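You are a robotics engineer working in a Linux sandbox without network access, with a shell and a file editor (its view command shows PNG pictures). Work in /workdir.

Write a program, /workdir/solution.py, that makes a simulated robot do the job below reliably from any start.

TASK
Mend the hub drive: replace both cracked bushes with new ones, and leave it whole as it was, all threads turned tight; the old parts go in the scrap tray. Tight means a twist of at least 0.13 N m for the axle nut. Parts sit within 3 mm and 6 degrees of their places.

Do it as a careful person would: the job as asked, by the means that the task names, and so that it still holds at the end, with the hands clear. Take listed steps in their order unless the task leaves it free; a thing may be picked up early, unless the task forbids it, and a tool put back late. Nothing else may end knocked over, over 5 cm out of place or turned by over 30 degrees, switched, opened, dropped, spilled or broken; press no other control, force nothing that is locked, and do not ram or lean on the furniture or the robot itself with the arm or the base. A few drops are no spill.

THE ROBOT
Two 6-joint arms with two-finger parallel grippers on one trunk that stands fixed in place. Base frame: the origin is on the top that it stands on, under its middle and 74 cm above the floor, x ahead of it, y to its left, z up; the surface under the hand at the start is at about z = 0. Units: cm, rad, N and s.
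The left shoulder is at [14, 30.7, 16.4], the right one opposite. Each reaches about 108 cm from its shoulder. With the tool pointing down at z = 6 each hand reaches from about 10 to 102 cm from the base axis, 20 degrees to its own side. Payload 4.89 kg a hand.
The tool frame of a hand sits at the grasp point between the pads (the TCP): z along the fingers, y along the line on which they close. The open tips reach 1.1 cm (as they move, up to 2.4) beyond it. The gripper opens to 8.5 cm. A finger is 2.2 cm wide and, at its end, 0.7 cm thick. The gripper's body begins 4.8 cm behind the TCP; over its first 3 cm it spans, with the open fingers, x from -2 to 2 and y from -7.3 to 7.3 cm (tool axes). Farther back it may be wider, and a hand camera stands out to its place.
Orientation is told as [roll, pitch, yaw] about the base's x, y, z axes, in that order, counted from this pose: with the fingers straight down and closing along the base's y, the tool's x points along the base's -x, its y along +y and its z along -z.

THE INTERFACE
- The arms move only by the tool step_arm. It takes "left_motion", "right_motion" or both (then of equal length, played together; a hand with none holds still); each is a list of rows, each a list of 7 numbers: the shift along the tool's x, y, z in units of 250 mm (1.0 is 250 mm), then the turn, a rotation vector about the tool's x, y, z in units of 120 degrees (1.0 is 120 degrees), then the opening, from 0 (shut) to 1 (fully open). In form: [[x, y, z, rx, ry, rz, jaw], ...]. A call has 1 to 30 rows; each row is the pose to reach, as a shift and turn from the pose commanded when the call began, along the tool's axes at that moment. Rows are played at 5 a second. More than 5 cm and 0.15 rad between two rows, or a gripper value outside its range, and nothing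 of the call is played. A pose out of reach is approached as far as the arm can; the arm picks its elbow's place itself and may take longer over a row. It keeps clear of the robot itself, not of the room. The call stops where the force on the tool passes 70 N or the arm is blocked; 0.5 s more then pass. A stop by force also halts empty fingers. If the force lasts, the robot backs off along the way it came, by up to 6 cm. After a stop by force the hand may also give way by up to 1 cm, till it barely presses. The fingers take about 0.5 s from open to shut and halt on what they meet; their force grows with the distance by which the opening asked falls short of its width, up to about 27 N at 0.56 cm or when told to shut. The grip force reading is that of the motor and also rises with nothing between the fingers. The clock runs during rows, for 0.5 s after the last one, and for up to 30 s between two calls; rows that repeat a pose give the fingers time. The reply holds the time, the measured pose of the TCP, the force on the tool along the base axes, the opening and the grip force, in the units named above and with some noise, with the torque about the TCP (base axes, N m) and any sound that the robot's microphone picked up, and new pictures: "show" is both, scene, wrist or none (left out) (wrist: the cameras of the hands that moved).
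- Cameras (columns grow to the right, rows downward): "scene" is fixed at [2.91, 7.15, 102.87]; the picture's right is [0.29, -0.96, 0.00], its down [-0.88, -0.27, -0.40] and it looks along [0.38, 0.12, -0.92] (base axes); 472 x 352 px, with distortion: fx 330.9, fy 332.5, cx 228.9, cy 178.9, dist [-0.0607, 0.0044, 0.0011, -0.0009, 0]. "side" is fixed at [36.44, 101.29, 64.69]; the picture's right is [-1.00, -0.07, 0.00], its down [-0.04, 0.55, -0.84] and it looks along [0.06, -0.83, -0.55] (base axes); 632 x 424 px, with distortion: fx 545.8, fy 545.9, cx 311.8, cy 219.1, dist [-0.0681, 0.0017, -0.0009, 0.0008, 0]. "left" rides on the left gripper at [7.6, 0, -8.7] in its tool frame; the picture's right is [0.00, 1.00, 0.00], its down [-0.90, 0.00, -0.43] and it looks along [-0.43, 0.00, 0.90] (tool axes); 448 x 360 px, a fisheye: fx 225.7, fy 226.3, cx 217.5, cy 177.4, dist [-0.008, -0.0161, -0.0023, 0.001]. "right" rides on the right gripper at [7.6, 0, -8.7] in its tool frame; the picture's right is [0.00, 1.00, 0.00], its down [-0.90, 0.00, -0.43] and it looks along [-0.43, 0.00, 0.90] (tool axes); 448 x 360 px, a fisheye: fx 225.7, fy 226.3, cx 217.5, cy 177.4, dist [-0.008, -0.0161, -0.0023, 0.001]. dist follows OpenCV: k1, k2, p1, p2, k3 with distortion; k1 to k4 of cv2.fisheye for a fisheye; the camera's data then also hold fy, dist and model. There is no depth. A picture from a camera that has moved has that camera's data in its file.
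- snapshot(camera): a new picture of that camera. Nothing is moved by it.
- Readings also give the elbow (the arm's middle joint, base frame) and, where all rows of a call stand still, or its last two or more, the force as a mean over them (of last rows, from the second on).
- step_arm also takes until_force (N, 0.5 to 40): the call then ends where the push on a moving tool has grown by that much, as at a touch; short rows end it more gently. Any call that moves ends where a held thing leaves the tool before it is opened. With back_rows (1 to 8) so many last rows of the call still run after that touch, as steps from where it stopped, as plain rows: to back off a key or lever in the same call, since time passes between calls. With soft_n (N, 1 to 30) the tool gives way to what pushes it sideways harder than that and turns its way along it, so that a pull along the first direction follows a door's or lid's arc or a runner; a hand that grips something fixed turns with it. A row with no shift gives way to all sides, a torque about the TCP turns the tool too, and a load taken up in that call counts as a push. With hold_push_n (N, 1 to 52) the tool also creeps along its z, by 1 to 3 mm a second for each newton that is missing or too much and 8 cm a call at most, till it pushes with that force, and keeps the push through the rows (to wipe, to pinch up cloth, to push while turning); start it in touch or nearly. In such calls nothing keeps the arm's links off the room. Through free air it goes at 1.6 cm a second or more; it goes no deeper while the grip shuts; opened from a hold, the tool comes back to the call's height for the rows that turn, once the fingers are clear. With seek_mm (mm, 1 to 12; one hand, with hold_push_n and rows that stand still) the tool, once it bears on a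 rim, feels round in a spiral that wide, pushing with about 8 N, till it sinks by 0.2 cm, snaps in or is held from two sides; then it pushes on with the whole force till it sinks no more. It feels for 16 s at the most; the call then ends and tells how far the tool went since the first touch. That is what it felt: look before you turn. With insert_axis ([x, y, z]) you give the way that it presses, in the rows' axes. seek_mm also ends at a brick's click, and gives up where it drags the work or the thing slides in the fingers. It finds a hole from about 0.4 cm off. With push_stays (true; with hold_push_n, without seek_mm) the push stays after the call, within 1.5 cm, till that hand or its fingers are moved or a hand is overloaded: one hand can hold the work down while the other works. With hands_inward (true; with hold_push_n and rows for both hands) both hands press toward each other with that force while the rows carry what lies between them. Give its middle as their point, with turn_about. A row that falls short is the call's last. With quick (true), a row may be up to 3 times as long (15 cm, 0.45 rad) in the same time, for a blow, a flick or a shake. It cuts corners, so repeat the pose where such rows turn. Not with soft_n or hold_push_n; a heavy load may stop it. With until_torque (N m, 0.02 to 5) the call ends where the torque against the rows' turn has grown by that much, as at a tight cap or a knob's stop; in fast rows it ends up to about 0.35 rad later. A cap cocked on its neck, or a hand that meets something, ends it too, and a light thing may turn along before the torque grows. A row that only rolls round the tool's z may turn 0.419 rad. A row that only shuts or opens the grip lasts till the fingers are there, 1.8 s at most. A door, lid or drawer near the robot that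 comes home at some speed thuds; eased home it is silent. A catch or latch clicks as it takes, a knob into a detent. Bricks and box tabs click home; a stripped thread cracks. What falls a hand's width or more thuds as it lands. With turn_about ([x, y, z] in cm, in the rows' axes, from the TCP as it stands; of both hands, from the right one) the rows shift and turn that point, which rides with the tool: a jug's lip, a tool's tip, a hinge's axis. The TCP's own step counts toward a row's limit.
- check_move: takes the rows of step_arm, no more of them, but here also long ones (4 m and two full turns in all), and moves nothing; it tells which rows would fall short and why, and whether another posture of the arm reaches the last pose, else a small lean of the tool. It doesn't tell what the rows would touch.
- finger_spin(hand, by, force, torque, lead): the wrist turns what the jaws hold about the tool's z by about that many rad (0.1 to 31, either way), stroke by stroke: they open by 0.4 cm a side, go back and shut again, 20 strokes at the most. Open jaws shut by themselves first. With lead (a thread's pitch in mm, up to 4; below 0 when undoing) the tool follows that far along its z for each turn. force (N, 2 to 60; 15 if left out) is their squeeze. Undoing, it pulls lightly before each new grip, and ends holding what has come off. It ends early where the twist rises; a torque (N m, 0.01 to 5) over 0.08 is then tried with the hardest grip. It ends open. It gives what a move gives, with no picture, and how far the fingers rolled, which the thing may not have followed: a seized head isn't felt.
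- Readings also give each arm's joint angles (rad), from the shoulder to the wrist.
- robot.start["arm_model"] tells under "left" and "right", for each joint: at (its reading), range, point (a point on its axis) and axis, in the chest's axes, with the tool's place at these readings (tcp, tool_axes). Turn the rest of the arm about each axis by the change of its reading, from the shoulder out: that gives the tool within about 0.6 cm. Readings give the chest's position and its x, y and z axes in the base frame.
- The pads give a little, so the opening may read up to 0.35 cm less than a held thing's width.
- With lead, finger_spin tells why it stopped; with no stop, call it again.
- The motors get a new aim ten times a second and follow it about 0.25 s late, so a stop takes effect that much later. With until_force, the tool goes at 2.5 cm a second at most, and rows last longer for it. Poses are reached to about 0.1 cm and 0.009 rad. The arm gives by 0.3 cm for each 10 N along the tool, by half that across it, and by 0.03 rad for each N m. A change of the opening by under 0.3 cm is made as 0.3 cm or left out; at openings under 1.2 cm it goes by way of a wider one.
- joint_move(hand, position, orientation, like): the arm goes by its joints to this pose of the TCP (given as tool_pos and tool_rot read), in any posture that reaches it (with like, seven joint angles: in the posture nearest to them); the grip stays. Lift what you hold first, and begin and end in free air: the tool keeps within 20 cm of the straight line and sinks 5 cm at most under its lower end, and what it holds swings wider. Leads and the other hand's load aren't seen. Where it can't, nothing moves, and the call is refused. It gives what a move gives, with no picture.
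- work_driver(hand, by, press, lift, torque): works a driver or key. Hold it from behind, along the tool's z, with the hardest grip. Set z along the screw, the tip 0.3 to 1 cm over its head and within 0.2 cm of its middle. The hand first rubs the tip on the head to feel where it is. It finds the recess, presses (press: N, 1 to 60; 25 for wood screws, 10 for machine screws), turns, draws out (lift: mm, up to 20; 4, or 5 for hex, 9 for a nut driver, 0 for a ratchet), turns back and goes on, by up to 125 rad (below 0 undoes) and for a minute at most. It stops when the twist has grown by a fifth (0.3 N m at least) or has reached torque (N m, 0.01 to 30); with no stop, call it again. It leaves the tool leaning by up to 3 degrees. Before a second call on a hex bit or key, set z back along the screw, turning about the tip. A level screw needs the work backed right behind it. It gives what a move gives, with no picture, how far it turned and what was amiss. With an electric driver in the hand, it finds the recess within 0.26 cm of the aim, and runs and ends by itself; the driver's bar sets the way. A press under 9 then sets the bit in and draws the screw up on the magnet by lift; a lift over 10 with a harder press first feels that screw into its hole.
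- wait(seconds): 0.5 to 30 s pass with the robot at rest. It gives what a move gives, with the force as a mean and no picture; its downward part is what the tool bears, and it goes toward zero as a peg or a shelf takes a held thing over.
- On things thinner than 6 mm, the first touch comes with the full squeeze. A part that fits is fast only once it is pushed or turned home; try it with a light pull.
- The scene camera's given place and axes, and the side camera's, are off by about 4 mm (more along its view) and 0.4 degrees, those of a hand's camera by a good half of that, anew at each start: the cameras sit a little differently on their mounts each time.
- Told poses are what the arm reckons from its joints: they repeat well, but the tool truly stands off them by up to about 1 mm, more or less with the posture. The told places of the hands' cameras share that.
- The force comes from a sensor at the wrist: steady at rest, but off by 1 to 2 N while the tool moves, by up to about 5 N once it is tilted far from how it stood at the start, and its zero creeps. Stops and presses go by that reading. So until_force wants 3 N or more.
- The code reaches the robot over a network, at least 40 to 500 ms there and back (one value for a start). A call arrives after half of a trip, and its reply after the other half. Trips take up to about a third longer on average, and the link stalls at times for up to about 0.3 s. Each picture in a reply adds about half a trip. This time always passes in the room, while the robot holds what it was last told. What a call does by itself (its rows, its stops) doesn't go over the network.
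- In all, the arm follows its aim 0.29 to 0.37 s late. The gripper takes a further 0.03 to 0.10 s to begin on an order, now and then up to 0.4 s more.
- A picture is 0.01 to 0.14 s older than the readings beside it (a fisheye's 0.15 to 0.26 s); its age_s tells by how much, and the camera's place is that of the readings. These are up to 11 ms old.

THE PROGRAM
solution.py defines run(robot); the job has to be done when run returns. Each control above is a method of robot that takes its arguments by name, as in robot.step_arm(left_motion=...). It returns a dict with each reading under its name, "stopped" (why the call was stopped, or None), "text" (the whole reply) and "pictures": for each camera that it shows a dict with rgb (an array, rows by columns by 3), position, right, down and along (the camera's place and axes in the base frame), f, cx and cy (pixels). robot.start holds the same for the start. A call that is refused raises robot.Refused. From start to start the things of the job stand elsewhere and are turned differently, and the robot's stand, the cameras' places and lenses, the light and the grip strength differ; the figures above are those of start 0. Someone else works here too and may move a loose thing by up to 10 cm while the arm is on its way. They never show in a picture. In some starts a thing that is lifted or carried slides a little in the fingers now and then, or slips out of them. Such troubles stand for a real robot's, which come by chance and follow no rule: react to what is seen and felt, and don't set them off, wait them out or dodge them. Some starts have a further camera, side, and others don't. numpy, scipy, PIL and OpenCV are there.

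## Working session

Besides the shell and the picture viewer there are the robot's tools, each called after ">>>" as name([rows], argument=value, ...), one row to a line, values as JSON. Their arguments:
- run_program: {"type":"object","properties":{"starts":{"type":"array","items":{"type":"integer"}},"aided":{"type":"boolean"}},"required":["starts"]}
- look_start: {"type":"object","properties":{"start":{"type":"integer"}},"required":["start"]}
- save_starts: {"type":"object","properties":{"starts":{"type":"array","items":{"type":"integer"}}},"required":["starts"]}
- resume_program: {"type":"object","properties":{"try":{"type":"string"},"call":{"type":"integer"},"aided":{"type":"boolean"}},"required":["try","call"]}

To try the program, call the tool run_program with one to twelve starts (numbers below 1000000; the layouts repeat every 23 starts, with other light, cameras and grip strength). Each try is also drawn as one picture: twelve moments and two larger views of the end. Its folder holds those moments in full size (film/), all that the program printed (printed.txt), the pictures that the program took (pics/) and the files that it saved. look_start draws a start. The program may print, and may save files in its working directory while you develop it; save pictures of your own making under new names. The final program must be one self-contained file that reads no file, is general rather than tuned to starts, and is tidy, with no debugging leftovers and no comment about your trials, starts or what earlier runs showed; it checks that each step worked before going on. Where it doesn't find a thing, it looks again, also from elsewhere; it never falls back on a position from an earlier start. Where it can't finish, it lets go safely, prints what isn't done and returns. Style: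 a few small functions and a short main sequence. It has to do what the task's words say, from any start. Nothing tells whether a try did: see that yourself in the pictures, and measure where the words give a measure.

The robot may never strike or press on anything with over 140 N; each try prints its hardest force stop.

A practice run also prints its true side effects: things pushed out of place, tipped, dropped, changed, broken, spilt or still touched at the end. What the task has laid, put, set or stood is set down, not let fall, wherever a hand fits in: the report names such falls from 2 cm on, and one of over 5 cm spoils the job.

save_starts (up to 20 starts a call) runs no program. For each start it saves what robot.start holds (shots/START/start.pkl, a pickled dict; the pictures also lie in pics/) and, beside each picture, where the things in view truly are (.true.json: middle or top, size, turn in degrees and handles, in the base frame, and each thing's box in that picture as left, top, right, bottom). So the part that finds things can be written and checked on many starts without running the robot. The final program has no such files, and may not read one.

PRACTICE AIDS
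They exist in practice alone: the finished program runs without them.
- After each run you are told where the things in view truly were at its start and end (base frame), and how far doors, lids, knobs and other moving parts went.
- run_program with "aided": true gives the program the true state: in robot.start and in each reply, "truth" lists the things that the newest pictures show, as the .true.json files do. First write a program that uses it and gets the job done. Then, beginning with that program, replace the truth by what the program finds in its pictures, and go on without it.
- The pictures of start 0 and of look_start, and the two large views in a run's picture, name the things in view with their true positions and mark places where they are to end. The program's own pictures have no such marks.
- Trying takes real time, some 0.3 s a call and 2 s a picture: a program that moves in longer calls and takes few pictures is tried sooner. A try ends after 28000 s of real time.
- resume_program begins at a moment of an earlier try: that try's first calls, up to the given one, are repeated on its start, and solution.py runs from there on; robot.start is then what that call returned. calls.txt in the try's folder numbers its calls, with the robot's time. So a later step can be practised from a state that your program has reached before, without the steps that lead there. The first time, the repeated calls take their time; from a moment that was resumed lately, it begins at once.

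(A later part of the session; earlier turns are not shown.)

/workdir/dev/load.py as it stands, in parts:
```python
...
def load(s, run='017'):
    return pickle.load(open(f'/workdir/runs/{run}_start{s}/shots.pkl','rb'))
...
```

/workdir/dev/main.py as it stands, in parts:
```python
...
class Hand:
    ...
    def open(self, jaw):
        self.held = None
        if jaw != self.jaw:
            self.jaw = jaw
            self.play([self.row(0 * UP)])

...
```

```bash
cd /workdir && cat src/a_vision.py
```

```text
"""Mend the hub drive: strip it, swap its two cracked bushes for new ones and build it up again.

The right hand does the work and measures everything with its own camera, which it first
calibrates on the sprocket. Lengths are in cm, angles in rad, forces in N.
"""
import math
from collections import namedtuple
from contextlib import suppress
from functools import cached_property

import cv2
import numpy as np
from scipy import ndimage
from scipy.optimize import least_squares
from scipy.spatial.transform import Rotation

# A ring-shaped part. "hold" is the height of the TCP over its underside, "jaw" the opening to come with.
Part = namedtuple("Part", "name colour radius bore height sides reach width hold jaw")
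NUT = Part("axle nut", "grey", 1.1, 0.6, 1.3, 6, 1.1, 1.9, 2.6, 0.42)
SPACER = Part("spacer", "brass", 1.2, 0.66, 1.3, 24, 1.2, 2.4, 2.65, 0.48)
SPROCKET = Part("sprocket", "grey", 2.1, 0.66, 3.6, 4, 7.1, 4.2, 4.75, 0.7)
OLD_BUSH = Part("cracked bush", "grey", 1.25, 0.6, 2.4, 24, 1.25, 2.5, 3.75, 0.44)
NEW_BUSH = Part("new bush", "black", 1.25, 0.6, 2.4, 24, 1.25, 2.5, 3.2, 0.5)

# The drive: heights of the seats over the bench, and the circle of the pins and bushes.
BUSH_SEAT, HUB_TOP, BUSH_TOP = 6.7, 8.0, 9.1
SPROCKET_SEAT, SPACER_SEAT, NUT_SEAT, AXLE_TOP = 7.7, 11.3, 12.55, 13.85
PIN_CIRCLE, DISC_RISE, BOLT_RISE, THREAD_PITCH = 3.6, 2.15, 2.35, 0.125
TRAY_SIZE, TRAY_FLOOR, TRAY_RIM = (10, 13), 0.4, 3.5

# Where a part is: its middle, its turn about the vertical, and whether it lies on its side.
Place = namedtuple("Place", "middle yaw lying")

CELL = 0.25
GRID = np.stack(np.meshgrid(np.arange(-6, 62, CELL), np.arange(-41, 46, CELL), indexing="ij"), -1)
UP = np.array([0.0, 0.0, 1.0])


class Trouble(Exception):
    """A step cannot be done."""


class Lost(Trouble):
    """A part can't be found, or can't be got at."""


class Slipped(Exception):
    """The part is no longer in the fingers."""


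def heading(angle):
    return np.array([math.cos(angle), math.sin(angle), 0.0])


def at(point, z):
    return np.array([point[0], point[1], z])


def apart(a, b):
    return math.hypot(a[0] - b[0], a[1] - b[1])


def distances(point):
    return np.linalg.norm(GRID - point[:2], axis=-1)


def cells(points):
    """The grid's cells under some points, as an index."""
    return tuple(np.clip(np.rint((points[:, :2] - GRID[0, 0]) / CELL).astype(int), 0, np.array(GRID.shape[:2]) - 1).T)


def nearest_turn(angle, wanted, period):
    return angle + period * round((wanted - angle) / period)


def half_height(part, lying):
    return (part.width if lying else part.height) / 2


def ring(middle, radius, sides=24, phase=0.0):
    return np.array([middle + radius * heading(phase + 2 * math.pi * k / sides) for k in range(sides)])


def pin_circle(axis, yaw, z):
    return ring(at(axis, z), PIN_CIRCLE, 4, yaw + math.pi / 4)


# ---------------------------------------------------------------- seeing

# Scores of an outline on a picture's edges.
PLAIN, SURE, LIKELY, FAINT = 0.82, 0.7, 0.55, 0.3


class View:
    """A picture of a hand camera, whose told place is corrected by `mount` (shift, turn)."""

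    def __init__(self, picture, mount):
        self.picture = picture
        axes = np.column_stack([picture["right"], picture["down"], picture["along"]])
        self.origin = picture["position"] + axes @ mount[:3]
        self.axes = axes @ Rotation.from_rotvec(mount[3:]).as_matrix()
        self.focal = np.array([picture["f"], picture["fy"]])
        self.centre = np.array([picture["cx"], picture["cy"]])
        self.lens = [*picture["dist"][::-1], 1.0]

    def project(self, points):
        local = (points - self.origin) @ self.axes
        radius = np.hypot(local[..., 0], local[..., 1]) + 1e-9
        angle = np.minimum(np.arctan2(radius, local[..., 2]), 1.4)
        scale = angle * np.polyval(self.lens, angle ** 2) / radius
        return local[..., :2] * scale[..., None] * self.focal + self.centre

    def hull(self, points):
        return cv2.convexHull(self.project(points).astype(np.float32))[:, 0]

    def lift(self, pixel, z):
        """The point at height z that a pixel shows."""
        offset = (pixel - self.centre) / self.focal
        angle = radius = np.linalg.norm(offset) + 1e-9
        for _ in range(6):
            angle = radius / np.polyval(self.lens, angle ** 2)
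        ray = self.axes @ [*(offset * math.sin(angle) / radius), math.cos(angle)]
        return self.origin + ray * (z - self.origin[2]) / min(ray[2], -1e-3)

    def sample(self, image, points):
        pixels = self.project(points).astype(np.float32)
        values = cv2.remap(image.astype(np.float32), pixels.reshape(-1, pixels.shape[-2], 2), None, cv2.INTER_LINEAR)
        return values.reshape(pixels.shape[:-1])

    def plan(self, image, z):
        """The image laid out on the bench's grid at height z."""
        return self.sample(image, np.dstack([GRID, np.full(GRID.shape[:2], z)]))

    @cached_property
    def tones(self):
        """Lightness, greenness and warmth, on a logarithmic scale."""
        smooth = cv2.GaussianBlur(self.picture["rgb"].astype(np.float32), (0, 0), 1.0)
        red, green, blue = np.log(smooth + 6).transpose(2, 0, 1)
        return (red + green + blue) / 3, green - (red + blue) / 2, red - blue

    @cached_property
    def masks(self):
        light, green, warmth = (cv2.GaussianBlur(tone, (0, 0), 0.7) for tone in self.tones)
        greenish = (green > 0.05) & (green < 0.35) & (light > 3.3)
        usual = [np.median(tone[greenish]) for tone in (light, green, warmth)]
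        light, green, warmth = light - usual[0], green / usual[1], warmth - usual[2]
        bench = (green > 0.55) & (abs(warmth) < 0.3) & (light > -1.1)
        weight = cv2.GaussianBlur(bench.astype(np.float32), (0, 0), 15)
        shade = light - cv2.GaussianBlur(light * bench, (0, 0), 15) / (weight + 1e-6)
        bench &= shade > -0.65
        red, brass = (warmth > 0.4) & (green < -1), (warmth > 0.4) & (green > 0)
        return {"bench": bench, "red": red, "brass": brass, "shade": shade,
                "black": ~bench & (shade < -0.35) & (abs(warmth) < 0.4), "grey": ~bench & (abs(warmth) < 0.35)}

    @cached_property
    def slopes(self):
        """Gradients of lightness and of yellowness."""
        light, green, warmth = self.tones
        return [np.dstack([cv2.Sobel(tone, -1, 1, 0), cv2.Sobel(tone, -1, 0, 1)]) / 8
                for tone in (light, 1.8 * green + 0.9 * warmth)]


def edge_points(polygon):
    """Evenly spaced points on a closed polygon, with their outward normals."""
    closed = np.vstack([polygon, polygon[:1]])
    run = np.concatenate([[0], np.cumsum(np.linalg.norm(np.diff(closed, axis=0), axis=1))])
    steps = np.linspace(0, run[-1], max(12, int(run[-1] / 2.5)) + 1)
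    nodes = np.column_stack([np.interp(steps, run, closed[:, k]) for k in (0, 1)])
    points, along = (nodes[1:] + nodes[:-1]) / 2, np.diff(nodes, axis=0)
    normals = along[:, ::-1] * (1, -1) / np.linalg.norm(along, axis=1)[:, None]
    return points, normals * np.sign(np.sum(normals * (points - points.mean(0))))


def match(view, outlines, reach, channel=0):
    """Shift outlines onto the picture's edges; gives the shift in pixels and a score up to 1.

    Each outline is a polygon and a sign: 1 if lighter inside, -1 if darker, 0 if either.
    """
    edges = [edge_points(polygon) for polygon, _ in outlines]
    points, normals = (np.vstack(column) for column in zip(*edges))
    signs = np.concatenate([np.full(len(edge[0]), sign) for edge, (_, sign) in zip(edges, outlines)])
    best = np.zeros(2)
    for steps in (np.arange(-round(reach), round(reach) + 1), np.linspace(-0.8, 0.8, 11)):
        shifts = best + np.stack(np.meshgrid(steps, steps), -1).reshape(-1, 2)
        slopes = cv2.remap(view.slopes[channel], (shifts[:, None] + points).astype(np.float32), None, cv2.INTER_CUBIC)
        rise = (slopes * normals).sum(2)
        scores = np.tanh(np.where(signs == 0, abs(rise), -rise * signs) / 0.1).mean(1)
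        best = shifts[scores.argmax()]
    return best, scores.max()


def sprocket_marks(view, place):
    """The bolt heads and the top of the boss: for each its middle and its outline."""
    foot = place.middle[2] - SPROCKET.height / 2
    marks = [(bolt, 0.5) for bolt in pin_circle(place.middle, place.yaw, foot + BOLT_RISE)]
    marks.append((at(place.middle, foot + SPROCKET.height), SPROCKET.radius))
    return [(middle, (view.project(ring(middle, radius)), 1)) for middle, radius in marks]


def outlines_of(view, part, place):
    """The edges that a part shows at a place. Of a nut on its side only the top flat stands out."""
    if part is SPROCKET:
        return [outline for _, outline in sprocket_marks(view, place)]
    turn = Rotation.from_euler("yz", [math.pi / 2 * place.lying, place.yaw]).as_matrix()
    near = UP * part.height / 2 * np.sign((view.origin - place.middle) @ turn[:, 2])
    face, back, bore = (place.middle + ring(end, radius, sides, math.pi / 6 * place.lying) @ turn.T for end, radius, sides in
                        ((near, part.radius, part.sides), (-near, part.radius, part.sides), (near, part.bore, 24)))
    body = np.vstack([face, back])
    if part is NUT and place.lying:
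        return [(view.hull(body[body[:, 2] > place.middle[2] + 0.5]), 1)]
    if part.colour == "brass":
        return [(view.hull(body), 1)]
    if part.colour == "black":
        return [(view.hull(body), -1), (view.project(bore), -1)]
    return [(view.hull(body), 0), (view.project(bore), -1)] + [(view.project(face), 1)] * (not place.lying)


def fit(view, part, places, reach):
    """The best of some trial places, each shifted by up to `reach` to suit the picture, and its score."""
    best = None, -1.0
    for place in places:
        pixels = reach * view.focal[0] / np.linalg.norm(place.middle - view.origin)
        shift, score = match(view, outlines_of(view, part, place), pixels, int(part.colour == "brass"))
        if score > best[1]:
            best = place._replace(middle=view.lift(view.project(place.middle) + shift, place.middle[2])), score
    return best


def measure(view, part, near, floor=0.0, reach=0.7):
    """Where and how a part rests on a level floor near a point, and the score of that."""
    standing = at(near, floor + part.height / 2)
    turns = np.arange(0, 2 * math.pi / part.sides, 0.1) if part.sides < 24 else [0.0]
    place, score = fit(view, part, [Place(standing, yaw, False) for yaw in turns], reach)
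    if part is not SPROCKET:
        trials = [Place(at(near, floor + part.width / 2), yaw, True) for yaw in np.arange(0, math.pi, 0.2)]
        lying, lying_score = fit(view, part, trials, reach)
        if lying_score > score:
            place = lying
    turns = np.linspace(-0.1, 0.1, 11) if place.lying or part.sides < 24 else [0.0]
    return fit(view, part, [place._replace(yaw=place.yaw + turn) for turn in turns], 0.1)


def sightings(view, part, floor=0.0):
    """Rough places of patches of a part's colour and size: the five that stand freest on the bench."""
    masks, z = view.masks, floor + part.height / 2
    radii = np.hypot(*np.mgrid[-36:37, -36:37]) * CELL

    def share(mask, inner, outer):
        kernel = (inner <= radii) & (radii < outer)
        return cv2.filter2D(view.plan(mask, z), -1, kernel / kernel.sum())

    inside = share(masks[part.colour], 0, part.reach)
    around = share(masks["bench"] | masks["red"], part.reach + 0.3, part.reach + 1.2)
    peaks = inside + around == ndimage.maximum_filter(inside + around, round(2 * part.reach / CELL))
    peaks &= (inside > 0.5) & (around > 0.5)
    if part is not SPROCKET:
        peaks &= (share(masks["shade"] < -0.5, 0, part.reach) > 0.5) == (part is NEW_BUSH)
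    return [at(point, z) for point in GRID[peaks][np.argsort((around + inside / 4)[peaks])[-5:]]]


def tray_in(view):
    """The middle of the red tray and the direction of its length, if the picture shows it whole."""
    labels, count = ndimage.label(view.plan(view.masks["red"], TRAY_RIM - 0.3) > 0.5)
    if count:
        cells = GRID[labels == 1 + np.bincount(labels.ravel())[1:].argmax()]
        middle, sides, turn = cv2.minAreaRect(cells.astype(np.float32))
        if abs(np.sort(sides) - TRAY_SIZE).max() < 1.8:
            return at(middle, 0.0), heading(math.radians(turn + 90 * (sides[1] > sides[0])))
    return None
```

```bash
cd /workdir && cat src/b_hand.py
```

```text
# ---------------------------------------------------------------- moving

DOWN = np.diag([-1.0, 1.0, -1.0])
FINGER_TIP, FINGER_HALF_WIDTH = 2.4, 1.1

# A pose of the tool. A pitch over 0 leans it toward its heading, away from its camera.
Pose = namedtuple("Pose", "pos yaw pitch")
# A part in the fingers: its width between them, its middle in tool axes, the tool's pitch for setting it
# down, its turn against the tool, and whether it then lies on its side.
Held = namedtuple("Held", "part width offset pitch spin lying")


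def frame(yaw, pitch):
    return Rotation.from_euler("yz", [pitch, yaw]).as_matrix() @ DOWN


def hand_points(jaw):
    """Points on the fingers, the gripper's body and the wrist, on the camera, and between the pads, in tool axes."""
    half = 4.25 * jaw
    levels = [(1.1, half, 2.3), (1.1, half + 0.7, 2.3), (1.1, half + 1.3, 0), (1.6, half + 2.6, -2),
              (2, 7, -4.8), (2, 3.5, -4.8), (2, 0, -4.8), (3.8, 4, -7.8), (3.8, 0, -7.8), (4, 2, -14), (6, 4, -22)]
    body = [(x * a, y * b, z) for x, y, z in levels for a in (-1, 0, 1) for b in (-1, 1)]
    camera = [(x, y, z) for x, z in ((6, -7.8), (8.3, -7.1), (11.3, -9)) for y in (-2.5, 0, 2.5)]
    return np.array(body + camera + [(x, 0, z) for x in (-1, 0, 1) for z in (2.2, 1.1, 0, -1.1)])


class Hand:
    def __init__(self, robot, side):
        self.robot, self.side = robot, side
        self.reading, self.jaw, self.held = robot.start, 1.0, None

    def read(self, name):
        return self.reading[f"{self.side}_{name}"]

    @property
    def axes(self):
        return Rotation.from_euler("xyz", self.read("tool_rot")).as_matrix() @ DOWN

    @property
    def pose(self):
        """The measured pose, its yaw counted through the wrist's whole range."""
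        joints, (_, pitch, yaw) = self.read("joint angles"), self.read("tool_rot")
        wound = (joints[0] - joints[6]) * (1 if self.side == "right" else -1)
        return Pose(np.array(self.read("tool_pos")), nearest_turn(yaw, wound, 2 * math.pi), pitch)

    def row(self, shift, turn=(0, 0, 0)):
        return [float(value) for value in (*self.axes.T @ shift / 25, *np.divide(turn, math.radians(120)), self.jaw)]

    def rows_to(self, goal, count):
        start = self.pose
        between = [Pose(*(a + (b - a) * k / count for a, b in zip(start, goal))) for k in range(1, count + 1)]
        return [self.row(pos - start.pos, Rotation.from_matrix(self.axes.T @ frame(yaw, pitch)).as_rotvec())
                for pos, yaw, pitch in between]

    def play(self, rows, **options):
        """Play rows; tells whether they were stopped."""
        self.reading = self.robot.step_arm(**{self.side + "_motion": rows}, **options)
        if self.held and not self.grips(self.held.width):
            part, self.held = self.held.part, None
            raise Slipped(f"the {part.name} has slipped from the fingers")
        return bool(self.reading["stopped"])

    def grips(self, width):
        return -0.7 < self.read("finger_gap") - width < 0.4

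    def reaches(self, *poses):
        rows = self.rows_to(poses[0], 3) + [self.rows_to(pose, 1)[0] for pose in poses[1:]]
        return "short" not in self.robot.check_move(**{self.side + "_motion": rows})["text"]

    def move(self, goal, **options):
        """Go straight to a pose; tells whether the tool got there."""
        for _ in range(4):
            start = self.pose
            turn = math.hypot(goal.yaw - start.yaw, goal.pitch - start.pitch)
            count = math.ceil(max(np.linalg.norm(goal.pos - start.pos) / 3.5, turn / 0.13, 1))
            rows = self.rows_to(goal, count)[:22]
            if self.play(rows + rows[-1:], **options):
                return False
            if count <= 22:
                break
        return np.linalg.norm(self.pose.pos - goal.pos) < 0.5 and abs(self.pose.yaw - goal.yaw) < 0.05

    def unwind(self, pos):
        """Get out of a joint's limit: go by the joints to stand upright high up, in the posture of the start."""
        self.rise(pos[2])
        self.reading = self.robot.joint_move(hand=self.side, position=pos.tolist(), orientation=[0, 0, 0],
                                             like=list(self.robot.start[f"{self.side}_joint angles"]))

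    def nudge(self, shift, step=0.5, **options):
        """Shift the commanded pose; tells whether that was stopped."""
        count = min(29, math.ceil(np.linalg.norm(shift) / step + 1e-6))
        rows = [self.row(shift * k / count) for k in range(1, count + 1)]
        return self.play(rows + rows[-1:], **options)

    def settle(self, pos):
        """Take out the last fraction of a millimetre."""
        for share in (0.9, 0.6, 0.6):
            error = pos - self.pose.pos
            if math.hypot(*error[:2]) < 0.04:
                break
            self.nudge(share * error)

    def roll(self, turn, rise=0.0, step=0.41, **options):
        """Turn about the upright tool's own axis, anticlockwise from above; tells whether that was stopped."""
        count = min(29, math.ceil(abs(turn) / step + 1e-6))
        rows = [self.row(UP * rise * k / count, (0, 0, -turn * k / count)) for k in range(1, count + 1)]
        return self.play(rows + rows[-1:], **options)

    def open(self, jaw):
        self.held = None
        if jaw != self.jaw:
            self.jaw = jaw
            self.play([self.row(0 * UP)])

    def shut_on(self, width):
        self.open(0.0)
        return self.grips(width)

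    def lower(self, z, force=6, step=0.5):
        """Go down to a height or to a touch; gives how far above that height the tool is then."""
        self.nudge(UP * (z - self.pose.pos[2]), step, until_force=force)
        return self.pose.pos[2] - z

    def rise(self, z):
        if self.pose.pos[2] < z - 0.2:
            self.nudge(UP * (z - self.pose.pos[2]), 2.0)
```

```bash
cd /workdir && cat src/c_bench.py
```

```text
# ---------------------------------------------------------------- the bench

SURVEY = [Pose(np.array([x, y, 29.0]), 0.0, pitch)
          for x, y, pitch in ((38, -18, 0.1), (38, 10, 0.1), (26, 14, 0.35), (26, -10, 0.35))]
ASIDE = np.array([(0.0, 0, 0), (-5, -5, 0), (4, 14, 0)])
YAWS = np.arange(-4, 5, math.pi / 12)
LEANS = (-0.35, 0.85)
WALL = 50


def quarter_turn(place, pose):
    """The turn against the tool into which the closing fingers square up a lying part."""
    return nearest_turn(0.0, place.yaw - pose.yaw, math.pi / 2)


def endwise(place, pose):
    return place.lying and abs(math.sin(quarter_turn(place, pose))) > 0.5


def standing_pitch(place, pose):
    """The tool's pitch that stands up a lying part taken in a pose; 0 if that grasp can only move it."""
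    pitch = pose.pitch - math.copysign(1.2, pose.pitch)
    return pitch if place.lying and not endwise(place, pose) and -0.4 < pitch < 0.9 else 0.0


class Bench:
    """The right hand at the bench: what it has seen there, and how it takes up and sets down parts."""

    def __init__(self, robot):
        self.hand = Hand(robot, "right")
        self.base = np.array(robot.start["arm_model"]["right"]["point"][0])
        self.mount = np.zeros(6)
        self.clear = np.zeros(GRID.shape[:2], bool)
        self.axis, self.hub_yaw, self.sprocket_on, self.tray = None, 0.0, True, None
        self.view, self.views, self.places = None, [], {}
        self.bumps, self.scrap, self.perches = [], [], []

    def look(self):
        """Take a picture and bring the map of the clear bench up to date."""
        view = self.view = View(self.hand.robot.snapshot(camera="right")["pictures"]["right"], self.mount)
        if not self.hand.held:
            over_fingers = np.zeros(view.masks["bench"].shape)
            over_fingers[8:int(view.centre[1]), 70:-70] = 1
            steep = distances(view.origin) < 0.5 * view.origin[2]
            self.clear &= ~(steep & (view.plan(over_fingers, 0) > 0.5))
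            self.clear |= view.plan(view.masks["bench"], 0) > 0.7
        return view

    def survey(self, aside):
        """Look over the whole bench, and note where it is clear and where the tray stands."""
        hand, self.views = self.hand, []
        hand.rise(SURVEY[0].pos[2])
        if not hand.held:
            hand.open(1.0)
        for pose in SURVEY:
            hand.move(pose._replace(pos=pose.pos + aside))
            self.views.append(self.look())
        self.clear = np.any([view.plan(view.masks["bench"], 0) > 0.7 for view in self.views], 0)
        trays = [(apart(tray[0], view.origin), tray) for view in self.views if (tray := tray_in(view))]
        self.tray = min(trays, key=lambda item: item[0])[1] if trays else None

    def beyond_tray(self, points):
        """How far points are outside the tray's rim."""
        if not self.tray:
            return np.inf
        middle, length = self.tray
        local = (points[..., :2] - middle[:2]) @ np.array([np.cross(length, UP), length]).T[:2]
        return (abs(local) - np.divide(TRAY_SIZE, 2)).max(-1)

    def scrapped(self):
        return [self.tray[0] + offset for offset in self.scrap if self.tray]

    def heights(self, without=None):
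        """How high things may stand on each cell. What hides the far bench is taken to slope up like the leaflet."""
        taken = ~self.clear
        backdrop = np.logical_and.accumulate(taken[::-1])[::-1]
        heights = np.maximum(3.6 * taken, 2.2 * CELL * backdrop.cumsum(0))
        heights[-1] = WALL
        if without is not None:
            heights[distances(without.middle) < 2.2] = 0
        beyond = self.beyond_tray(GRID)
        heights = np.where(beyond < -0.7, TRAY_FLOOR, np.where(beyond < 0.2, TRAY_RIM, heights))
        discs = [(point, OLD_BUSH.radius, TRAY_FLOOR + OLD_BUSH.height) for point in self.scrapped()]
        discs += [(self.axis, 6.2, HUB_TOP), *((pocket, 1.3, BUSH_TOP) for pocket in pin_circle(self.axis, self.hub_yaw, 0))]
        if self.sprocket_on:
            discs += [(self.axis, SPROCKET.reach, SPROCKET_SEAT + DISC_RISE), (self.axis, SPROCKET.radius, SPACER_SEAT)]
        for middle, radius, height in discs + [(self.axis, 1.3, AXLE_TOP)]:
            heights[distances(middle) < radius] = height
        return heights

    def best_pose(self, poses, jaw, heights, toll=lambda pose: 0):
        """Of some poses the one within reach where the hand keeps best clear of things, with little lean and toll."""
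        *grown, wide = (ndimage.maximum_filter(heights, size) for size in (3, 9, 17, 37))

        def cost(pose):
            points = pose.pos + hand_points(jaw) @ frame(pose.yaw, pose.pitch).T
            overlap = [np.clip(layer[cells(points)] - points[:, 2], 0, 2).sum() for layer in grown]
            bumped = sum(apart(pose.pos, old.pos) < 1 and abs(math.sin(pose.yaw - old.yaw)) < 0.4 for old in self.bumps)
            effort = 0.1 * abs(pose.yaw - self.hand.pose.yaw) + 5 * abs(pose.pitch) + toll(pose)
            return np.dot(overlap, (3, 0.5, 0.05)) + effort + 20 * bumped

        def roomy(pose):
            housings = self.wrist_housings(pose)
            return self.wrist_allows(pose) and np.all(wide[cells(housings)] < housings[:, 2] - 6)

        for pose in sorted(filter(roomy, poses), key=cost):
            if self.hand.reaches(pose._replace(pos=at(pose.pos, self.travel_height())), pose._replace(pos=pose.pos - 0.3 * UP)):
                return pose
        return None

    def mid_yaw(self, point):
        """The tool's yaw over a point with the wrist in the middle of its range."""
        return math.atan2(point[1] - self.base[1], point[0] - self.base[0]) - math.asin(13.4 / max(14, apart(point, self.base)))

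    def wrist_housings(self, pose):
        """Points along the links between the forearm and the gripper."""
        along = frame(pose.yaw, pose.pitch)[:, 2]
        middle = pose.pos - 24.2 * along
        side = heading(self.mid_yaw(middle) - math.pi / 2)
        back = np.cross(along, side)
        return middle + np.array([(-2, 0), (5, 0), (10, -2), (10, 6), (10, 14)]) @ [back / np.linalg.norm(back), side]

    def wrist_allows(self, pose):
        return abs(pose.yaw - self.mid_yaw(pose.pos)) < 2.85

    def travel_height(self):
        return AXLE_TOP + 1 + (self.hand.held.part.hold if self.hand.held else FINGER_TIP)

    def travel(self, pose, height=0.0):
        """Go to over a pose, above everything on the bench."""
        height = max(height, self.travel_height())
        self.hand.rise(height)
        goal = pose._replace(pos=at(pose.pos, height))
        if not (self.hand.move(goal) or self.hand.move(goal, until_force=10)):
            self.hand.unwind(SURVEY[0].pos)
            if not self.hand.move(goal, until_force=10):
                raise Trouble("the hand can't get to where it has to go")

    def grasps(self, part, place):
        """The poses in which a part can be taken without the tray's wall coming between the fingers."""
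        if place.lying:
            turns = [k * math.pi / 2 + skew for k in range(-6, 7) for skew in (0, -0.35, 0.35)]
        else:
            turns = np.arange(-7, 8, 1 if part is NUT else 0.25) * math.pi / 3
        pitches = (0, 0.6, -0.55, *LEANS) if place.lying else (0, 0.6, -0.55, 0.3, -0.3)
        for pose in (self.grasp(part, place, place.yaw + turn, pitch) for turn in turns for pitch in pitches):
            fingers = place.middle + np.outer((-1, 1), (4.25 * part.jaw + 0.3) * heading(pose.yaw + math.pi / 2))
            if np.all((self.beyond_tray(fingers) < -0.2) == (self.beyond_tray(place.middle) < -0.2)):
                yield pose

    @staticmethod
    def grasp(part, place, yaw, pitch):
        lowest = FINGER_TIP * math.cos(pitch) + FINGER_HALF_WIDTH * abs(math.sin(pitch)) + 0.15
        over = lowest - part.width / 2 if place.lying else max(lowest, part.hold) - part.height / 2
        ahead = (over * math.sin(pitch) - 0.4 * (place.lying or pitch > 0.4)) / math.cos(pitch)
        return Pose(place.middle + over * UP + ahead * heading(yaw), yaw, pitch)

    def plan_grasp(self, part, place, others=()):
        heights = self.heights(place)
        for other in others:
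            heights = np.maximum(heights, 5 * (distances(other.middle) < 1))
        if part is SPROCKET:
            heights[heights < 6] = 0

        def toll(pose):
            skew = place.yaw - pose.yaw - quarter_turn(place, pose)
            return place.lying * (10 * abs(skew) + 8 * (not standing_pitch(place, pose)))

        return self.best_pose(self.grasps(part, place), part.jaw, heights, toll)

    def find_tray(self):
        for aside in ASIDE:
            self.survey(aside)
            if self.tray:
                return self.tray
        raise Trouble("the scrap tray isn't to be seen")

    def strays(self, found, near):
        """Of some places and their scores the sure ones where no other part is known to be, the nearest first.

        Far from the drive there are things that resemble the parts, so the match has to be closer there.
        """
        known = [*pin_circle(self.axis, self.hub_yaw, 0), *self.scrapped()]
        for part, place in self.places.items():
            known.extend(pin_circle(place.middle, place.yaw, 0) if part is SPROCKET else [place.middle])
        places = []
        for place, score in sorted(found, key=lambda item: -item[1]):
            enough = SURE if apart(place.middle, self.axis) < 32 else PLAIN
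            if score > enough and all(apart(place.middle, point) > 1.1 for point in known):
                known.append(place.middle)
                places.append(place)
        return sorted(places, key=lambda place: apart(place.middle, near))

    def seen(self, part, views, near):
        """The places where some pictures show a part on the bench."""
        return self.strays([measure(view, part, point, reach=0.4 * part.reach) for view in views
                            for point in sightings(view, part) if self.beyond_tray(point) > 0], near)

    def neighbours(self, place):
        """The other small parts round a place: those set down, and the new bushes in the latest picture."""
        others = [other for part, other in self.places.items() if part is not SPROCKET]
        others += self.seen(NEW_BUSH, [self.view], place.middle)
        return [other for other in others if apart(other.middle, place.middle) > 1.1]

    def rummage(self, part, middle, floor):
        """The places of a part on a level floor round a point, told by its shape alone from three sides."""
        height, views = max(self.travel_height(), floor + 11), []
        self.hand.rise(height)
        self.hand.open(1.0)
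        for yaw in self.mid_yaw(middle) + np.array([-2.1, 0.0, 2.1]):
            self.hand.move(Pose(at(middle, height) + 4 * heading(yaw), yaw, 0.0))
            views.append(self.look())
        spots = [middle + (x, y, 0) for x in range(-6, 7, 2) for y in range(-6, 7, 2) if math.hypot(x, y) < 8]
        found = [measure(view, part, spot, floor, 1.1) for view in views for spot in spots]
        return self.strays([(place, np.median([fit(view, part, [place], 0.2)[1] for view in views]))
                            for place, score in found if score > SURE], middle)

    def floors(self, part):
        """The middles and heights of the things onto which a small part may have fallen."""
        if part is not SPROCKET:
            yield self.axis, SPROCKET_SEAT + DISC_RISE if self.sprocket_on else HUB_TOP
            if not self.sprocket_on and SPROCKET in self.places:
                yield self.places[SPROCKET].middle, DISC_RISE
            if self.tray:
                yield self.tray[0], TRAY_FLOOR

    def guesses(self, part):
        """Where a part may be: on what it has fallen near, where it last was, then what new looks show."""
        last, perches, self.perches = self.places.pop(part, None), self.perches, []
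        near = last.middle if last else self.axis
        for middle, floor in perches:
            yield from self.rummage(part, middle, floor)
        yield from [last] if last else self.seen(part, self.views, near)
        for aside in ASIDE:
            self.survey(aside)
            yield from self.seen(part, self.views, near)
            for middle, floor in self.floors(part):
                yield from self.rummage(part, middle, floor)

    def look_down(self, part, guess):
        """The place of a part as seen from above a guess, or else that of the nearest such part in view."""
        pose = self.plan_grasp(part, guess._replace(lying=False))
        if not pose:
            return None
        self.travel(pose)
        self.hand.open(part.jaw)
        view, floor = self.look(), guess.middle[2] - half_height(part, guess.lying)
        place, score = measure(view, part, guess.middle, floor, 0.4 * part.reach)
        if score < PLAIN:
            self.bumps.append(pose)
            place = next(iter(self.seen(part, [view], guess.middle)), place if score > LIKELY else None)
        if not place:
            return None
        return place._replace(yaw=nearest_turn(place.yaw, guess.yaw, math.pi if place.lying else 2 * math.pi / part.sides))

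    def note_fall(self, part):
        """Begin the next search for a part under the hand and on the things near it."""
        self.places[part] = Place(at(self.hand.pose.pos, part.height / 2), 0.0, False)
        self.perches = [(middle, floor) for middle, floor in self.floors(part) if apart(middle, self.hand.pose.pos) < 12]

    def pick(self, part, guess):
        """Follow up a guess, and take hold of the part once a look from above bears its place out."""
        for _ in range(5):
            place = self.look_down(part, guess)
            if not place:
                return False
            if apart(place.middle, guess.middle) < part.reach and not self.make_way(part, place) and self.reach_for(part, place):
                return True
            guess = place
        return False

    def make_way(self, part, place):
        """Take away a new bush that stands against another part; tells whether one was moved."""
        for bush in self.seen(NEW_BUSH, [self.view], place.middle):
            if part is not NEW_BUSH and 1.1 < apart(bush.middle, place.middle) < 3.4:
                self.places[part] = place
                if moved := self.pick(NEW_BUSH, bush):
                    self.park()
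                del self.places[part]
                return moved
        return False

    def reach_for(self, part, place):
        """Come down to a part on the bench, look once more from close by and take hold of it."""
        hand, pose = self.hand, self.plan_grasp(part, place, self.neighbours(place))
        if not pose:
            return False
        self.travel(pose)
        if hand.lower(pose.pos[2] + 3.2, step=2) < 0.5:
            trials = [place._replace(yaw=place.yaw + turn) for turn in np.linspace(-0.06, 0.06, 13)]
            close, score = fit(self.look(), part, trials, 0.5)
            if score < FAINT:
                return False
            pose = self.grasp(part, close, pose.yaw + close.yaw - place.yaw if part is NUT else pose.yaw, pose.pitch)
            hand.move(pose._replace(pos=pose.pos + 3.2 * UP))
            short = hand.lower(pose.pos[2])
            if short < (1.1 if place.lying and part.height > 2 else 0.3):
                hand.rise(hand.pose.pos[2] + 0.25 * (short > 0.3))
                return self.take_hold(part, close)
        self.bumps.append(pose)
        return False

    def take_hold(self, part, place):
        hand = self.hand
        width = part.height if endwise(place, hand.pose) else part.width
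        if not hand.shut_on(width):
            hand.open(part.jaw)
            return False
        pose = hand.pose
        offset = hand.axes.T @ (place.middle - pose.pos) * (1, 0, 1)
        spin = quarter_turn(place, pose) if place.lying else place.yaw - pose.yaw
        if pitch := standing_pitch(place, pose):
            hand.held = Held(part, width, offset, pitch, spin, False)
        else:
            hand.held = Held(part, width, offset, pose.pitch * (abs(pose.pitch) > 0.05), spin, place.lying)
        self.places.pop(part, None)
        return True

    def holding_pose(self, point, foot, yaw):
        """The pose that has the held part over a point with its underside at height `foot`."""
        held = self.hand.held
        return Pose(at(point, foot + half_height(held.part, held.lying)) - frame(yaw, held.pitch) @ held.offset, yaw, held.pitch)

    def free_spots(self, part, clear):
        """Spots where a part has room, the roomiest and nearest to the drive first."""
        room = ndimage.distance_transform_edt(np.pad(clear, 1))[1:-1, 1:-1] * CELL - part.reach
        away = distances(self.axis)
        handy = (distances(self.base) > 30) & (GRID[..., 0] > 16) & (away > 10 + part.reach)
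        worth = np.where(handy & (room > 0.5), np.minimum(room, 4.5) - 0.08 * away, -np.inf)
        while np.isfinite(worth.max()):
            spot = GRID[np.unravel_index(worth.argmax(), worth.shape)]
            yield spot
            worth[distances(spot) < 4] = -np.inf

    def parking_pose(self, spot):
        """The pose that sets the held part down on a spot; a lying one so that a leaning hand can get at it."""
        held, heights, yaws = self.hand.held, self.heights(), YAWS
        if held.lying:
            place = Place(at(spot, held.part.width / 2), 0.0, True)
            leans = [self.grasp(held.part, place, yaw, pitch) for yaw in YAWS for pitch in LEANS]
            lean = self.best_pose(leans, held.part.jaw, heights)
            yaws = lean.yaw - held.spin + math.pi * np.arange(-4, 5) if lean else []
        return self.best_pose([self.holding_pose(spot, 0, yaw) for yaw in yaws], held.part.jaw, heights)

    def park(self):
        """Set the held part down on a free spot, leaving room for the sprocket while that is on the drive.

        If it touches too early at one spot after another, it hangs lower in the fingers than reckoned.
        """
        held, leeways = self.hand.held, [1.0, 1.8, 3.0]
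        clear = self.clear.copy()
        if self.sprocket_on and held.part is not SPROCKET:
            clear &= distances(next(self.free_spots(SPROCKET, clear), self.axis)) > SPROCKET.reach + 1
        for spot in self.free_spots(held.part, clear):
            if pose := self.parking_pose(spot):
                self.places[held.part] = Place(at(spot, half_height(held.part, held.lying)), pose.yaw + held.spin, held.lying)
                self.travel(pose)
                if self.set_down(pose.pos[2], leeways.pop(0)):
                    self.clear &= distances(spot) > held.part.reach
                    return
            if not leeways:
                break
        raise Trouble(f"there is no room to set down the {held.part.name}")

    def set_down(self, z, leeway=1.0):
        """Lower the held part till it rests, about at tool height z, and let go."""
        hand, part = self.hand, self.hand.held.part
        force = 7 if part is SPROCKET else 4
        if hand.lower(z + leeway + 0.3, force + 2, step=2) > 0.3 or hand.lower(z - 0.6, force, step=0.15) > 0.6 + leeway:
            return False
        hand.open(part.jaw)
        hand.rise(hand.pose.pos[2] + part.height + 1)
        return True

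    def fetch(self, part):
        """Take a part off the bench, upright in an upright hand; any other way it is first set down anew."""
        for _ in range(6):
            if not any(self.pick(part, guess) for guess in self.guesses(part)):
                break
            if not (self.hand.held.pitch or self.hand.held.lying):
                return
            self.park()
        raise Lost(f"no {part.name} is to be found where it can be taken up")
```

```bash
cd /workdir && cat src/d_job.py
```

```text
# ---------------------------------------------------------------- the job

HEX = math.pi / 3
STROKE = 5 * HEX
TIGHT = 0.24
NEARBY = np.stack(np.meshgrid(np.linspace(-0.4, 0.4, 41), np.linspace(-0.4, 0.4, 41), 0.0), -1).reshape(-1, 3)


class Job(Bench):
    """The steps of the repair."""

    def make_room(self):
        """Fold the left arm up out of the way, which also swings its shoulder back from the bench."""
        left = Hand(self.hand.robot, "left")
        self.hand.rise(38)
        self.hand.move(Pose(np.array([38.0, -18, 38]), 0.0, 0.0))
        left.rise(48)
        for pos in ((42.0, 42, 58), (36.0, 27, 60), (28.0, 10, 66)):
            left.move(Pose(np.array(pos), 0.0, 0.0))
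        if left.pose.pos[2] < 56:
            raise Trouble("the left arm doesn't get out of the way")

    def find_drive(self):
        for aside in ASIDE:
            self.survey(aside)
            found = [measure(view, SPROCKET, point, SPROCKET_SEAT, 3.5)
                     for view in self.views for point in sightings(view, SPROCKET, SPROCKET_SEAT)]
            if any(score > SURE and self.calibrate(place) for place, score in sorted(found, key=lambda item: -item[1])):
                return
        raise Trouble("the hub drive isn't to be seen")

    def calibrate(self, place):
        """Look at the sprocket from four sides, and fit the axle's place and the camera's mount to that."""
        self.axis, shots = at(place.middle, 0.0), []
        yaw = nearest_turn(place.yaw, 0.0, math.pi / 2)
        trials = [Place(place.middle + rise * UP, yaw, False) for rise in np.linspace(-1.2, 1.2, 9)]
        for side, height in ((0, 27), (2, 17), (1, 17), (0, 17), (-1, 17)):
            self.travel(Pose(self.axis + 3.5 * heading(side * math.pi / 2), side * math.pi / 2, 0.0), height)
            view = self.look()
            seen, score = fit(view, SPROCKET, trials, 1.5)
            if score < SURE:
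                return False
            pixels = [view.project(point) + match(view, [outline], 4)[0] for point, outline in sprocket_marks(view, seen)]
            shots.append((view.picture, np.array(pixels)))

        def errors(guess):
            points = np.vstack([pin_circle(guess[6:], guess[8], SPROCKET_SEAT + BOLT_RISE), at(guess[6:], SPACER_SEAT)])
            misses = [View(picture, guess[:6]).project(points) - pixels for picture, pixels in shots]
            return np.concatenate([*np.reshape(misses, (-1, 2)), guess[:3] * 0.75, guess[3:6] * 37])

        result = least_squares(errors, [*np.zeros(6), *self.axis[:2], yaw], loss="soft_l1", f_scale=0.3)
        if np.median(abs(result.fun)) > 0.5:
            return False
        self.mount, self.axis, self.hub_yaw = result.x[:6], at(result.x[6:], 0.0), result.x[8]
        return True

    def reach_onto_drive(self, part, point, foot, yaw):
        """Come down around a part on the drive, as far as the fingers get, and take hold of it."""
        hand, pose = self.hand, Pose(at(point, foot + part.hold), yaw, 0.0)
        hand.rise(self.travel_height())
        hand.open(part.jaw)
        self.travel(pose)
        if hand.lower(pose.pos[2]) > 0.3:
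            hand.rise(hand.pose.pos[2] + 0.4)
        hand.settle(at(point, hand.pose.pos[2]))
        return self.take_hold(part, self.place_in_hand(part))

    def place_in_hand(self, part):
        return Place(self.hand.pose.pos - UP * (part.hold - part.height / 2), self.hub_yaw, False)

    def wrist_range(self):
        middle = self.mid_yaw(self.axis)
        return middle - STROKE / 2, middle + STROKE / 2

    def regrip_nut(self, yaw):
        """Open, turn the hand by whole flats to about `yaw` and grip again."""
        hand = self.hand
        hand.open(0.34)
        hand.roll(nearest_turn(0.0, yaw - hand.pose.yaw, HEX))
        if not hand.shut_on(NUT.width):
            raise Trouble("the fingers miss the axle nut")

    def unscrew_nut(self):
        """Turn the nut stroke by stroke till it follows a light pull."""
        hand, (low, high) = self.hand, self.wrist_range()
        if not self.reach_onto_drive(NUT, self.axis, NUT_SEAT, nearest_turn(self.hub_yaw, low + HEX / 2, HEX)):
            raise Trouble("the fingers miss the axle nut")
        turns, hand.held = 0.0, None
        while turns < 13:
            turn = high - hand.pose.yaw
            turns += turn / (2 * math.pi)
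            height = NUT_SEAT + NUT.hold + min(turns * THREAD_PITCH, 0.75)
            hand.roll(turn, height - hand.pose.pos[2])
            if turns > 6.8:
                if not hand.nudge(UP, 0.1, until_force=5) or not hand.grips(NUT.width):
                    return self.take_hold(NUT, self.place_in_hand(NUT)._replace(yaw=hand.pose.yaw))
                hand.nudge(UP * (height - hand.pose.pos[2]))
            self.regrip_nut(low)
        raise Trouble("the axle nut doesn't come off")

    def take_off(self, part, point, foot, put_away):
        """Lift a part off the drive and put it away. If it slips, take it from where it has fallen."""
        hand, over_seat = self.hand, True
        for _ in range(6):
            try:
                if hand.held or over_seat and self.reach_onto_drive(part, point, foot, self.yaw_at(point)):
                    if hand.nudge(UP * max(self.travel_height() - hand.pose.pos[2], 0.5), 0.4, until_force=35):
                        hand.held = None
                        raise Trouble(f"the {part.name} is stuck")
                    self.sprocket_on &= part is not SPROCKET
                else:
                    self.fetch(part)
                return put_away()
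            except Slipped:
                self.note_fall(part)
                over_seat = apart(hand.pose.pos, point) < 6
        raise Trouble(f"the {part.name} keeps slipping")

    def yaw_at(self, point):
        """A yaw for the hand over a seat; at a pocket, the fingers stand between the neighbouring bushes."""
        if apart(point, self.axis) < 1:
            return nearest_turn(self.hand.pose.yaw, self.mid_yaw(self.axis), math.pi)
        return nearest_turn(math.atan2(*(point - self.axis)[1::-1]), self.mid_yaw(self.axis), math.pi)

    def strip_drive(self):
        self.unscrew_nut()
        for part, foot in ((NUT, NUT_SEAT + 0.75), (SPACER, SPACER_SEAT), (SPROCKET, SPROCKET_SEAT)):
            self.take_off(part, self.axis, foot, self.park)

    def find_cracked(self):
        """The pockets of the two cracked bushes, which are grey where sound ones are black."""
        pockets, shades = pin_circle(self.axis, self.hub_yaw, BUSH_TOP), []
        self.hand.open(1.0)
        for yaw in np.array([0, 1, 2, -1]) * math.pi / 2:
            self.travel(Pose(self.axis + 5 * heading(yaw), yaw, 0.0), 19)
            view = self.look()
            light = view.tones[0]
            shades.append([np.median(view.sample(light, ring(pocket, 0.95)))
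                           - np.median(view.sample(light, ring(at(pocket, HUB_TOP), 1.9))) for pocket in pockets])
            order = np.argsort(np.mean(shades, 0))
            if len(shades) > 1 and np.diff(np.mean(shades, 0)[order])[1] > 0.3:
                return pockets[order[2:]]
        raise Trouble("two cracked bushes can't be told from the sound ones")

    def spot_in_tray(self):
        """A free spot, counted from the tray's middle, and the pose that sets the held bush down there."""
        middle, length = self.tray
        for offset in np.outer((2.5, -2.5, 1.2, -1.2), length):
            if all(apart(offset, taken) > 3.2 for taken in self.scrap):
                poses = [self.holding_pose(middle + offset, TRAY_FLOOR, yaw) for yaw in YAWS]
                if pose := self.best_pose(poses, OLD_BUSH.jaw, self.heights()):
                    return offset, pose
        raise Trouble("there is no spot within reach in the scrap tray")

    def lay_in_tray(self):
        for _ in range(6):
            middle, length = self.tray = self.tray or self.find_tray()
            offset, pose = self.spot_in_tray()
            self.travel(pose)
            self.tray = tray_in(self.look()) or self.find_tray()
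            if apart(self.tray[0], middle) < 1 and abs(self.tray[1] @ length) > 0.95:
                self.travel(pose)
                if self.set_down(pose.pos[2]):
                    return self.scrap.append(offset)
                self.bumps.append(pose)
        raise Trouble("the cracked bush can't be set into the tray")

    def scrap_bush(self, pocket):
        """Take a cracked bush out and set it into the tray. A lost one doesn't hold up the rest."""
        try:
            self.take_off(OLD_BUSH, pocket, BUSH_SEAT + 0.1, self.lay_in_tray)
        except Lost as lost:
            middle, _ = self.find_tray()
            strays = self.rummage(OLD_BUSH, middle, TRAY_FLOOR)
            self.scrap += [place.middle - middle for place in strays]
            if not strays:
                print(f"Not done: one cracked bush isn't in the scrap tray; {lost}.")

    def has_slid(self):
        """Look at the held part: allow for a small shift in the fingers, and tell of a large one."""
        hand, held = self.hand, self.hand.held
        place = Place(hand.pose.pos + hand.axes @ held.offset, hand.pose.yaw + held.spin, False)
        seen, score = fit(self.look(), held.part, [place], 0.6)
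        shift = hand.axes[:, 0] @ (seen.middle - place.middle)
        hand.held = held._replace(offset=held.offset + (0.7 * shift, 0, 0))
        return abs(shift) > 0.3 or score < LIKELY

    def bring(self, part, point, rim, yaw_for):
        """Fetch a part and bring it over a point of the drive; gives the pose in which it touches height `rim`."""
        self.fetch(part)
        yaw = yaw_for(self.hand.held)
        self.travel(self.holding_pose(point, rim, yaw))
        return None if self.has_slid() else self.holding_pose(point, rim, yaw)

    def feel_in(self, pose, depth, force=7):
        """Work the held part down by `depth` from `pose`; where it is stopped, try the likeliest points nearby."""
        hand = self.hand
        if hand.lower(pose.pos[2] + 0.3, force) > 0.2:
            return False
        points = pose.pos + NEARBY @ frame(pose.yaw, 0.0).T
        doubt = np.sum((NEARBY / (0.18, 0.11, 1)) ** 2, axis=1)
        for _ in range(16):
            hand.settle(at(points[doubt.argmin()], hand.pose.pos[2]))
            if hand.lower(pose.pos[2] - depth, force, step=0.1) < 0.22:
                return True
            away = np.linalg.norm((points - hand.pose.pos)[:, :2], axis=1)
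            doubt += 2.5 * np.exp(-(away / 0.07) ** 2) + (away / 0.2) ** 2 * (hand.pose.pos[2] < pose.pos[2] - 0.8)
            hand.rise(hand.pose.pos[2] + 0.45)
        return False

    def fit_part(self, part, point, rim, foot, yaw_for, seat):
        """Bring a part and seat it, anew if it slides, slips or doesn't go in."""
        for _ in range(8):
            try:
                pose = self.bring(part, point, rim, yaw_for)
                if pose and seat(pose):
                    return
            except Slipped:
                self.note_fall(part)
            if self.hand.held or apart(self.hand.pose.pos, point) < 3:
                self.take_off(part, point, foot, self.park)
        raise Trouble(f"the {part.name} doesn't go into its place")

    def press_home(self, pocket):
        """Press on a bush with the shut fingers; tells whether it comes down to its height."""
        hand = self.hand
        hand.open(OLD_BUSH.jaw)
        hand.rise(BUSH_TOP + 1.5 + FINGER_TIP)
        hand.open(0.0)
        hand.nudge(at(pocket - hand.pose.pos, 0.0))
        home = any(hand.lower(BUSH_TOP + FINGER_TIP - 0.9, force, step=0.15) < 1.05 for force in (14, 25, 38))
        hand.rise(self.travel_height())
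        return home

    def swap_bushes(self):
        pockets = self.find_cracked()
        for pocket in pockets:
            self.scrap_bush(pocket)
        for pocket in pockets:
            self.fit_part(NEW_BUSH, pocket, HUB_TOP, BUSH_SEAT + 0.7, lambda held: self.yaw_at(pocket),
                          lambda pose: self.feel_in(pose, 0.6) and self.press_home(pocket))
            self.views = []

    def fit_sprocket(self):
        hand = self.hand

        def yaw(held):
            straight = nearest_turn(self.hub_yaw - held.spin, self.mid_yaw(self.axis), 2 * math.pi)
            return straight if self.wrist_allows(Pose(self.axis, straight, 0.0)) else nearest_turn(straight, 0.8, math.pi)

        def seat(pose):
            if not self.feel_in(pose, 2.5, 8):
                return False
            home = pose.pos[2] - (AXLE_TOP - 1.8 - SPROCKET_SEAT)
            for turn in (0.0, 0.02, -0.04, 0.06, -0.08):
                hand.roll(turn)
                if any(hand.lower(home - 0.5, 8, step=0.15) < 0.7 for _ in range(2)):
                    hand.open(SPROCKET.jaw)
                    self.sprocket_on = True
                    return True
                hand.rise(home + 1.8)
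            return False

        self.fit_part(SPROCKET, self.axis, AXLE_TOP - 1.8, SPROCKET_SEAT, yaw, seat)

    def fit_spacer(self):
        def seat(pose):
            return self.feel_in(pose, 1.9) and self.set_down(pose.pos[2] - AXLE_TOP + SPACER_SEAT, 0.3)

        self.fit_part(SPACER, self.axis, AXLE_TOP, SPACER_SEAT, lambda held: self.yaw_at(self.axis), seat)

    def fit_nut(self):
        high = self.wrist_range()[1]
        self.fit_part(NUT, self.axis, AXLE_TOP, NUT_SEAT + 0.75, lambda held: high, lambda pose: self.feel_in(pose, 0.7, 6))

    def screw_nut(self):
        hand, (low, high) = self.hand, self.wrist_range()
        turns = 0.0
        self.regrip_nut(high)
        while turns < 11:
            start = hand.pose
            sink = min(THREAD_PITCH * STROKE / (2 * math.pi), start.pos[2] - NUT_SEAT - NUT.hold)
            stopped = hand.roll(low - start.yaw, -sink, 0.18, until_torque=0.08)
            turns += (start.yaw - hand.pose.yaw) / (2 * math.pi)
            self.regrip_nut(high)
            if stopped and self.tighten():
                if turns < 5.5:
                    raise Trouble("the axle nut binds before it is down")
                return hand.open(NUT.jaw)
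        raise Trouble("the axle nut doesn't get tight")

    def tighten(self):
        hand = self.hand
        hand.open(0.34)
        slack = hand.read("ft_torque")[2]
        hand.shut_on(NUT.width)
        for _ in range(25):
            hand.roll(-0.03)
            if abs(hand.read("ft_torque")[2] - slack) > TIGHT:
                return True
        return False

    def build_drive(self):
        self.fit_sprocket()
        self.fit_spacer()
        self.fit_nut()
        self.screw_nut()

    def withdraw(self):
        """Set down what is still held and lift the hand clear."""
        hand = self.hand
        with suppress(Trouble, Slipped, hand.robot.Refused):
            if hand.held:
                self.park()
        with suppress(Slipped):
            if hand.held:
                hand.lower(FINGER_TIP)
        hand.open(max(hand.jaw, OLD_BUSH.jaw))
        hand.rise(30)


def run(robot):
    job = Job(robot)
    steps = [job.make_room, job.find_drive, job.strip_drive, job.swap_bushes, job.build_drive]
    try:
        while steps:
            steps[0]()
            steps.pop(0)
    except (Trouble, Slipped, robot.Refused) as trouble:
        print(f"Stopped: {trouble}. Not done:", ", ".join(step.__name__.replace("_", " ") for step in steps))
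    job.withdraw()
```

```bash
cd /workdir && ls shots | head -30 && python - <<'EOF'
import json,glob
for s in sorted(glob.glob('shots/*'))[:6]:
    fs=glob.glob(s+'/**/*scene*.true.json',recursive=True)
    if not fs: continue
    d=json.load(open(fs[0]))
    items=d if isinstance(d,list) else d.get('things',d)
    print(s,[ (t.get('name')) for t in items])
EOF
ls runs | tail -15
```

```text
0
1
10
11
12
13
14
15
16
17
18
19
2
20
21
22
3
4
5
6
7
8
9
shots/0 ['new bush', 'new bush', 'chain sprocket', 'axle spacer', 'axle nut', 'scrap', 'leaflet']
shots/1 ['new bush', 'new bush', 'chain sprocket', 'axle spacer', 'axle nut', 'scrap', 'leaflet', 'scrap tray']
shots/10 ['new bush', 'new bush', 'chain sprocket', 'axle spacer', 'axle nut', 'scrap', 'leaflet']
shots/11 ['new bush', 'new bush', 'new bush', 'chain sprocket', 'axle spacer', 'axle nut', 'cracked bush', 'scrap', 'leaflet']
shots/12 ['new bush', 'new bush', 'chain sprocket', 'axle spacer', 'axle nut', 'scrap', 'leaflet', 'blue plug']
shots/13 ['new bush', 'new bush', 'chain sprocket', 'axle spacer', 'axle nut', 'scrap', 'leaflet']
042_start145
042_start146
042_start147
042_start148
042_start149
043_start140
043_start143
043_start144
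043_start145
043_start146
043_start147
043_start149
043_start150
043_start151
043_start152
```

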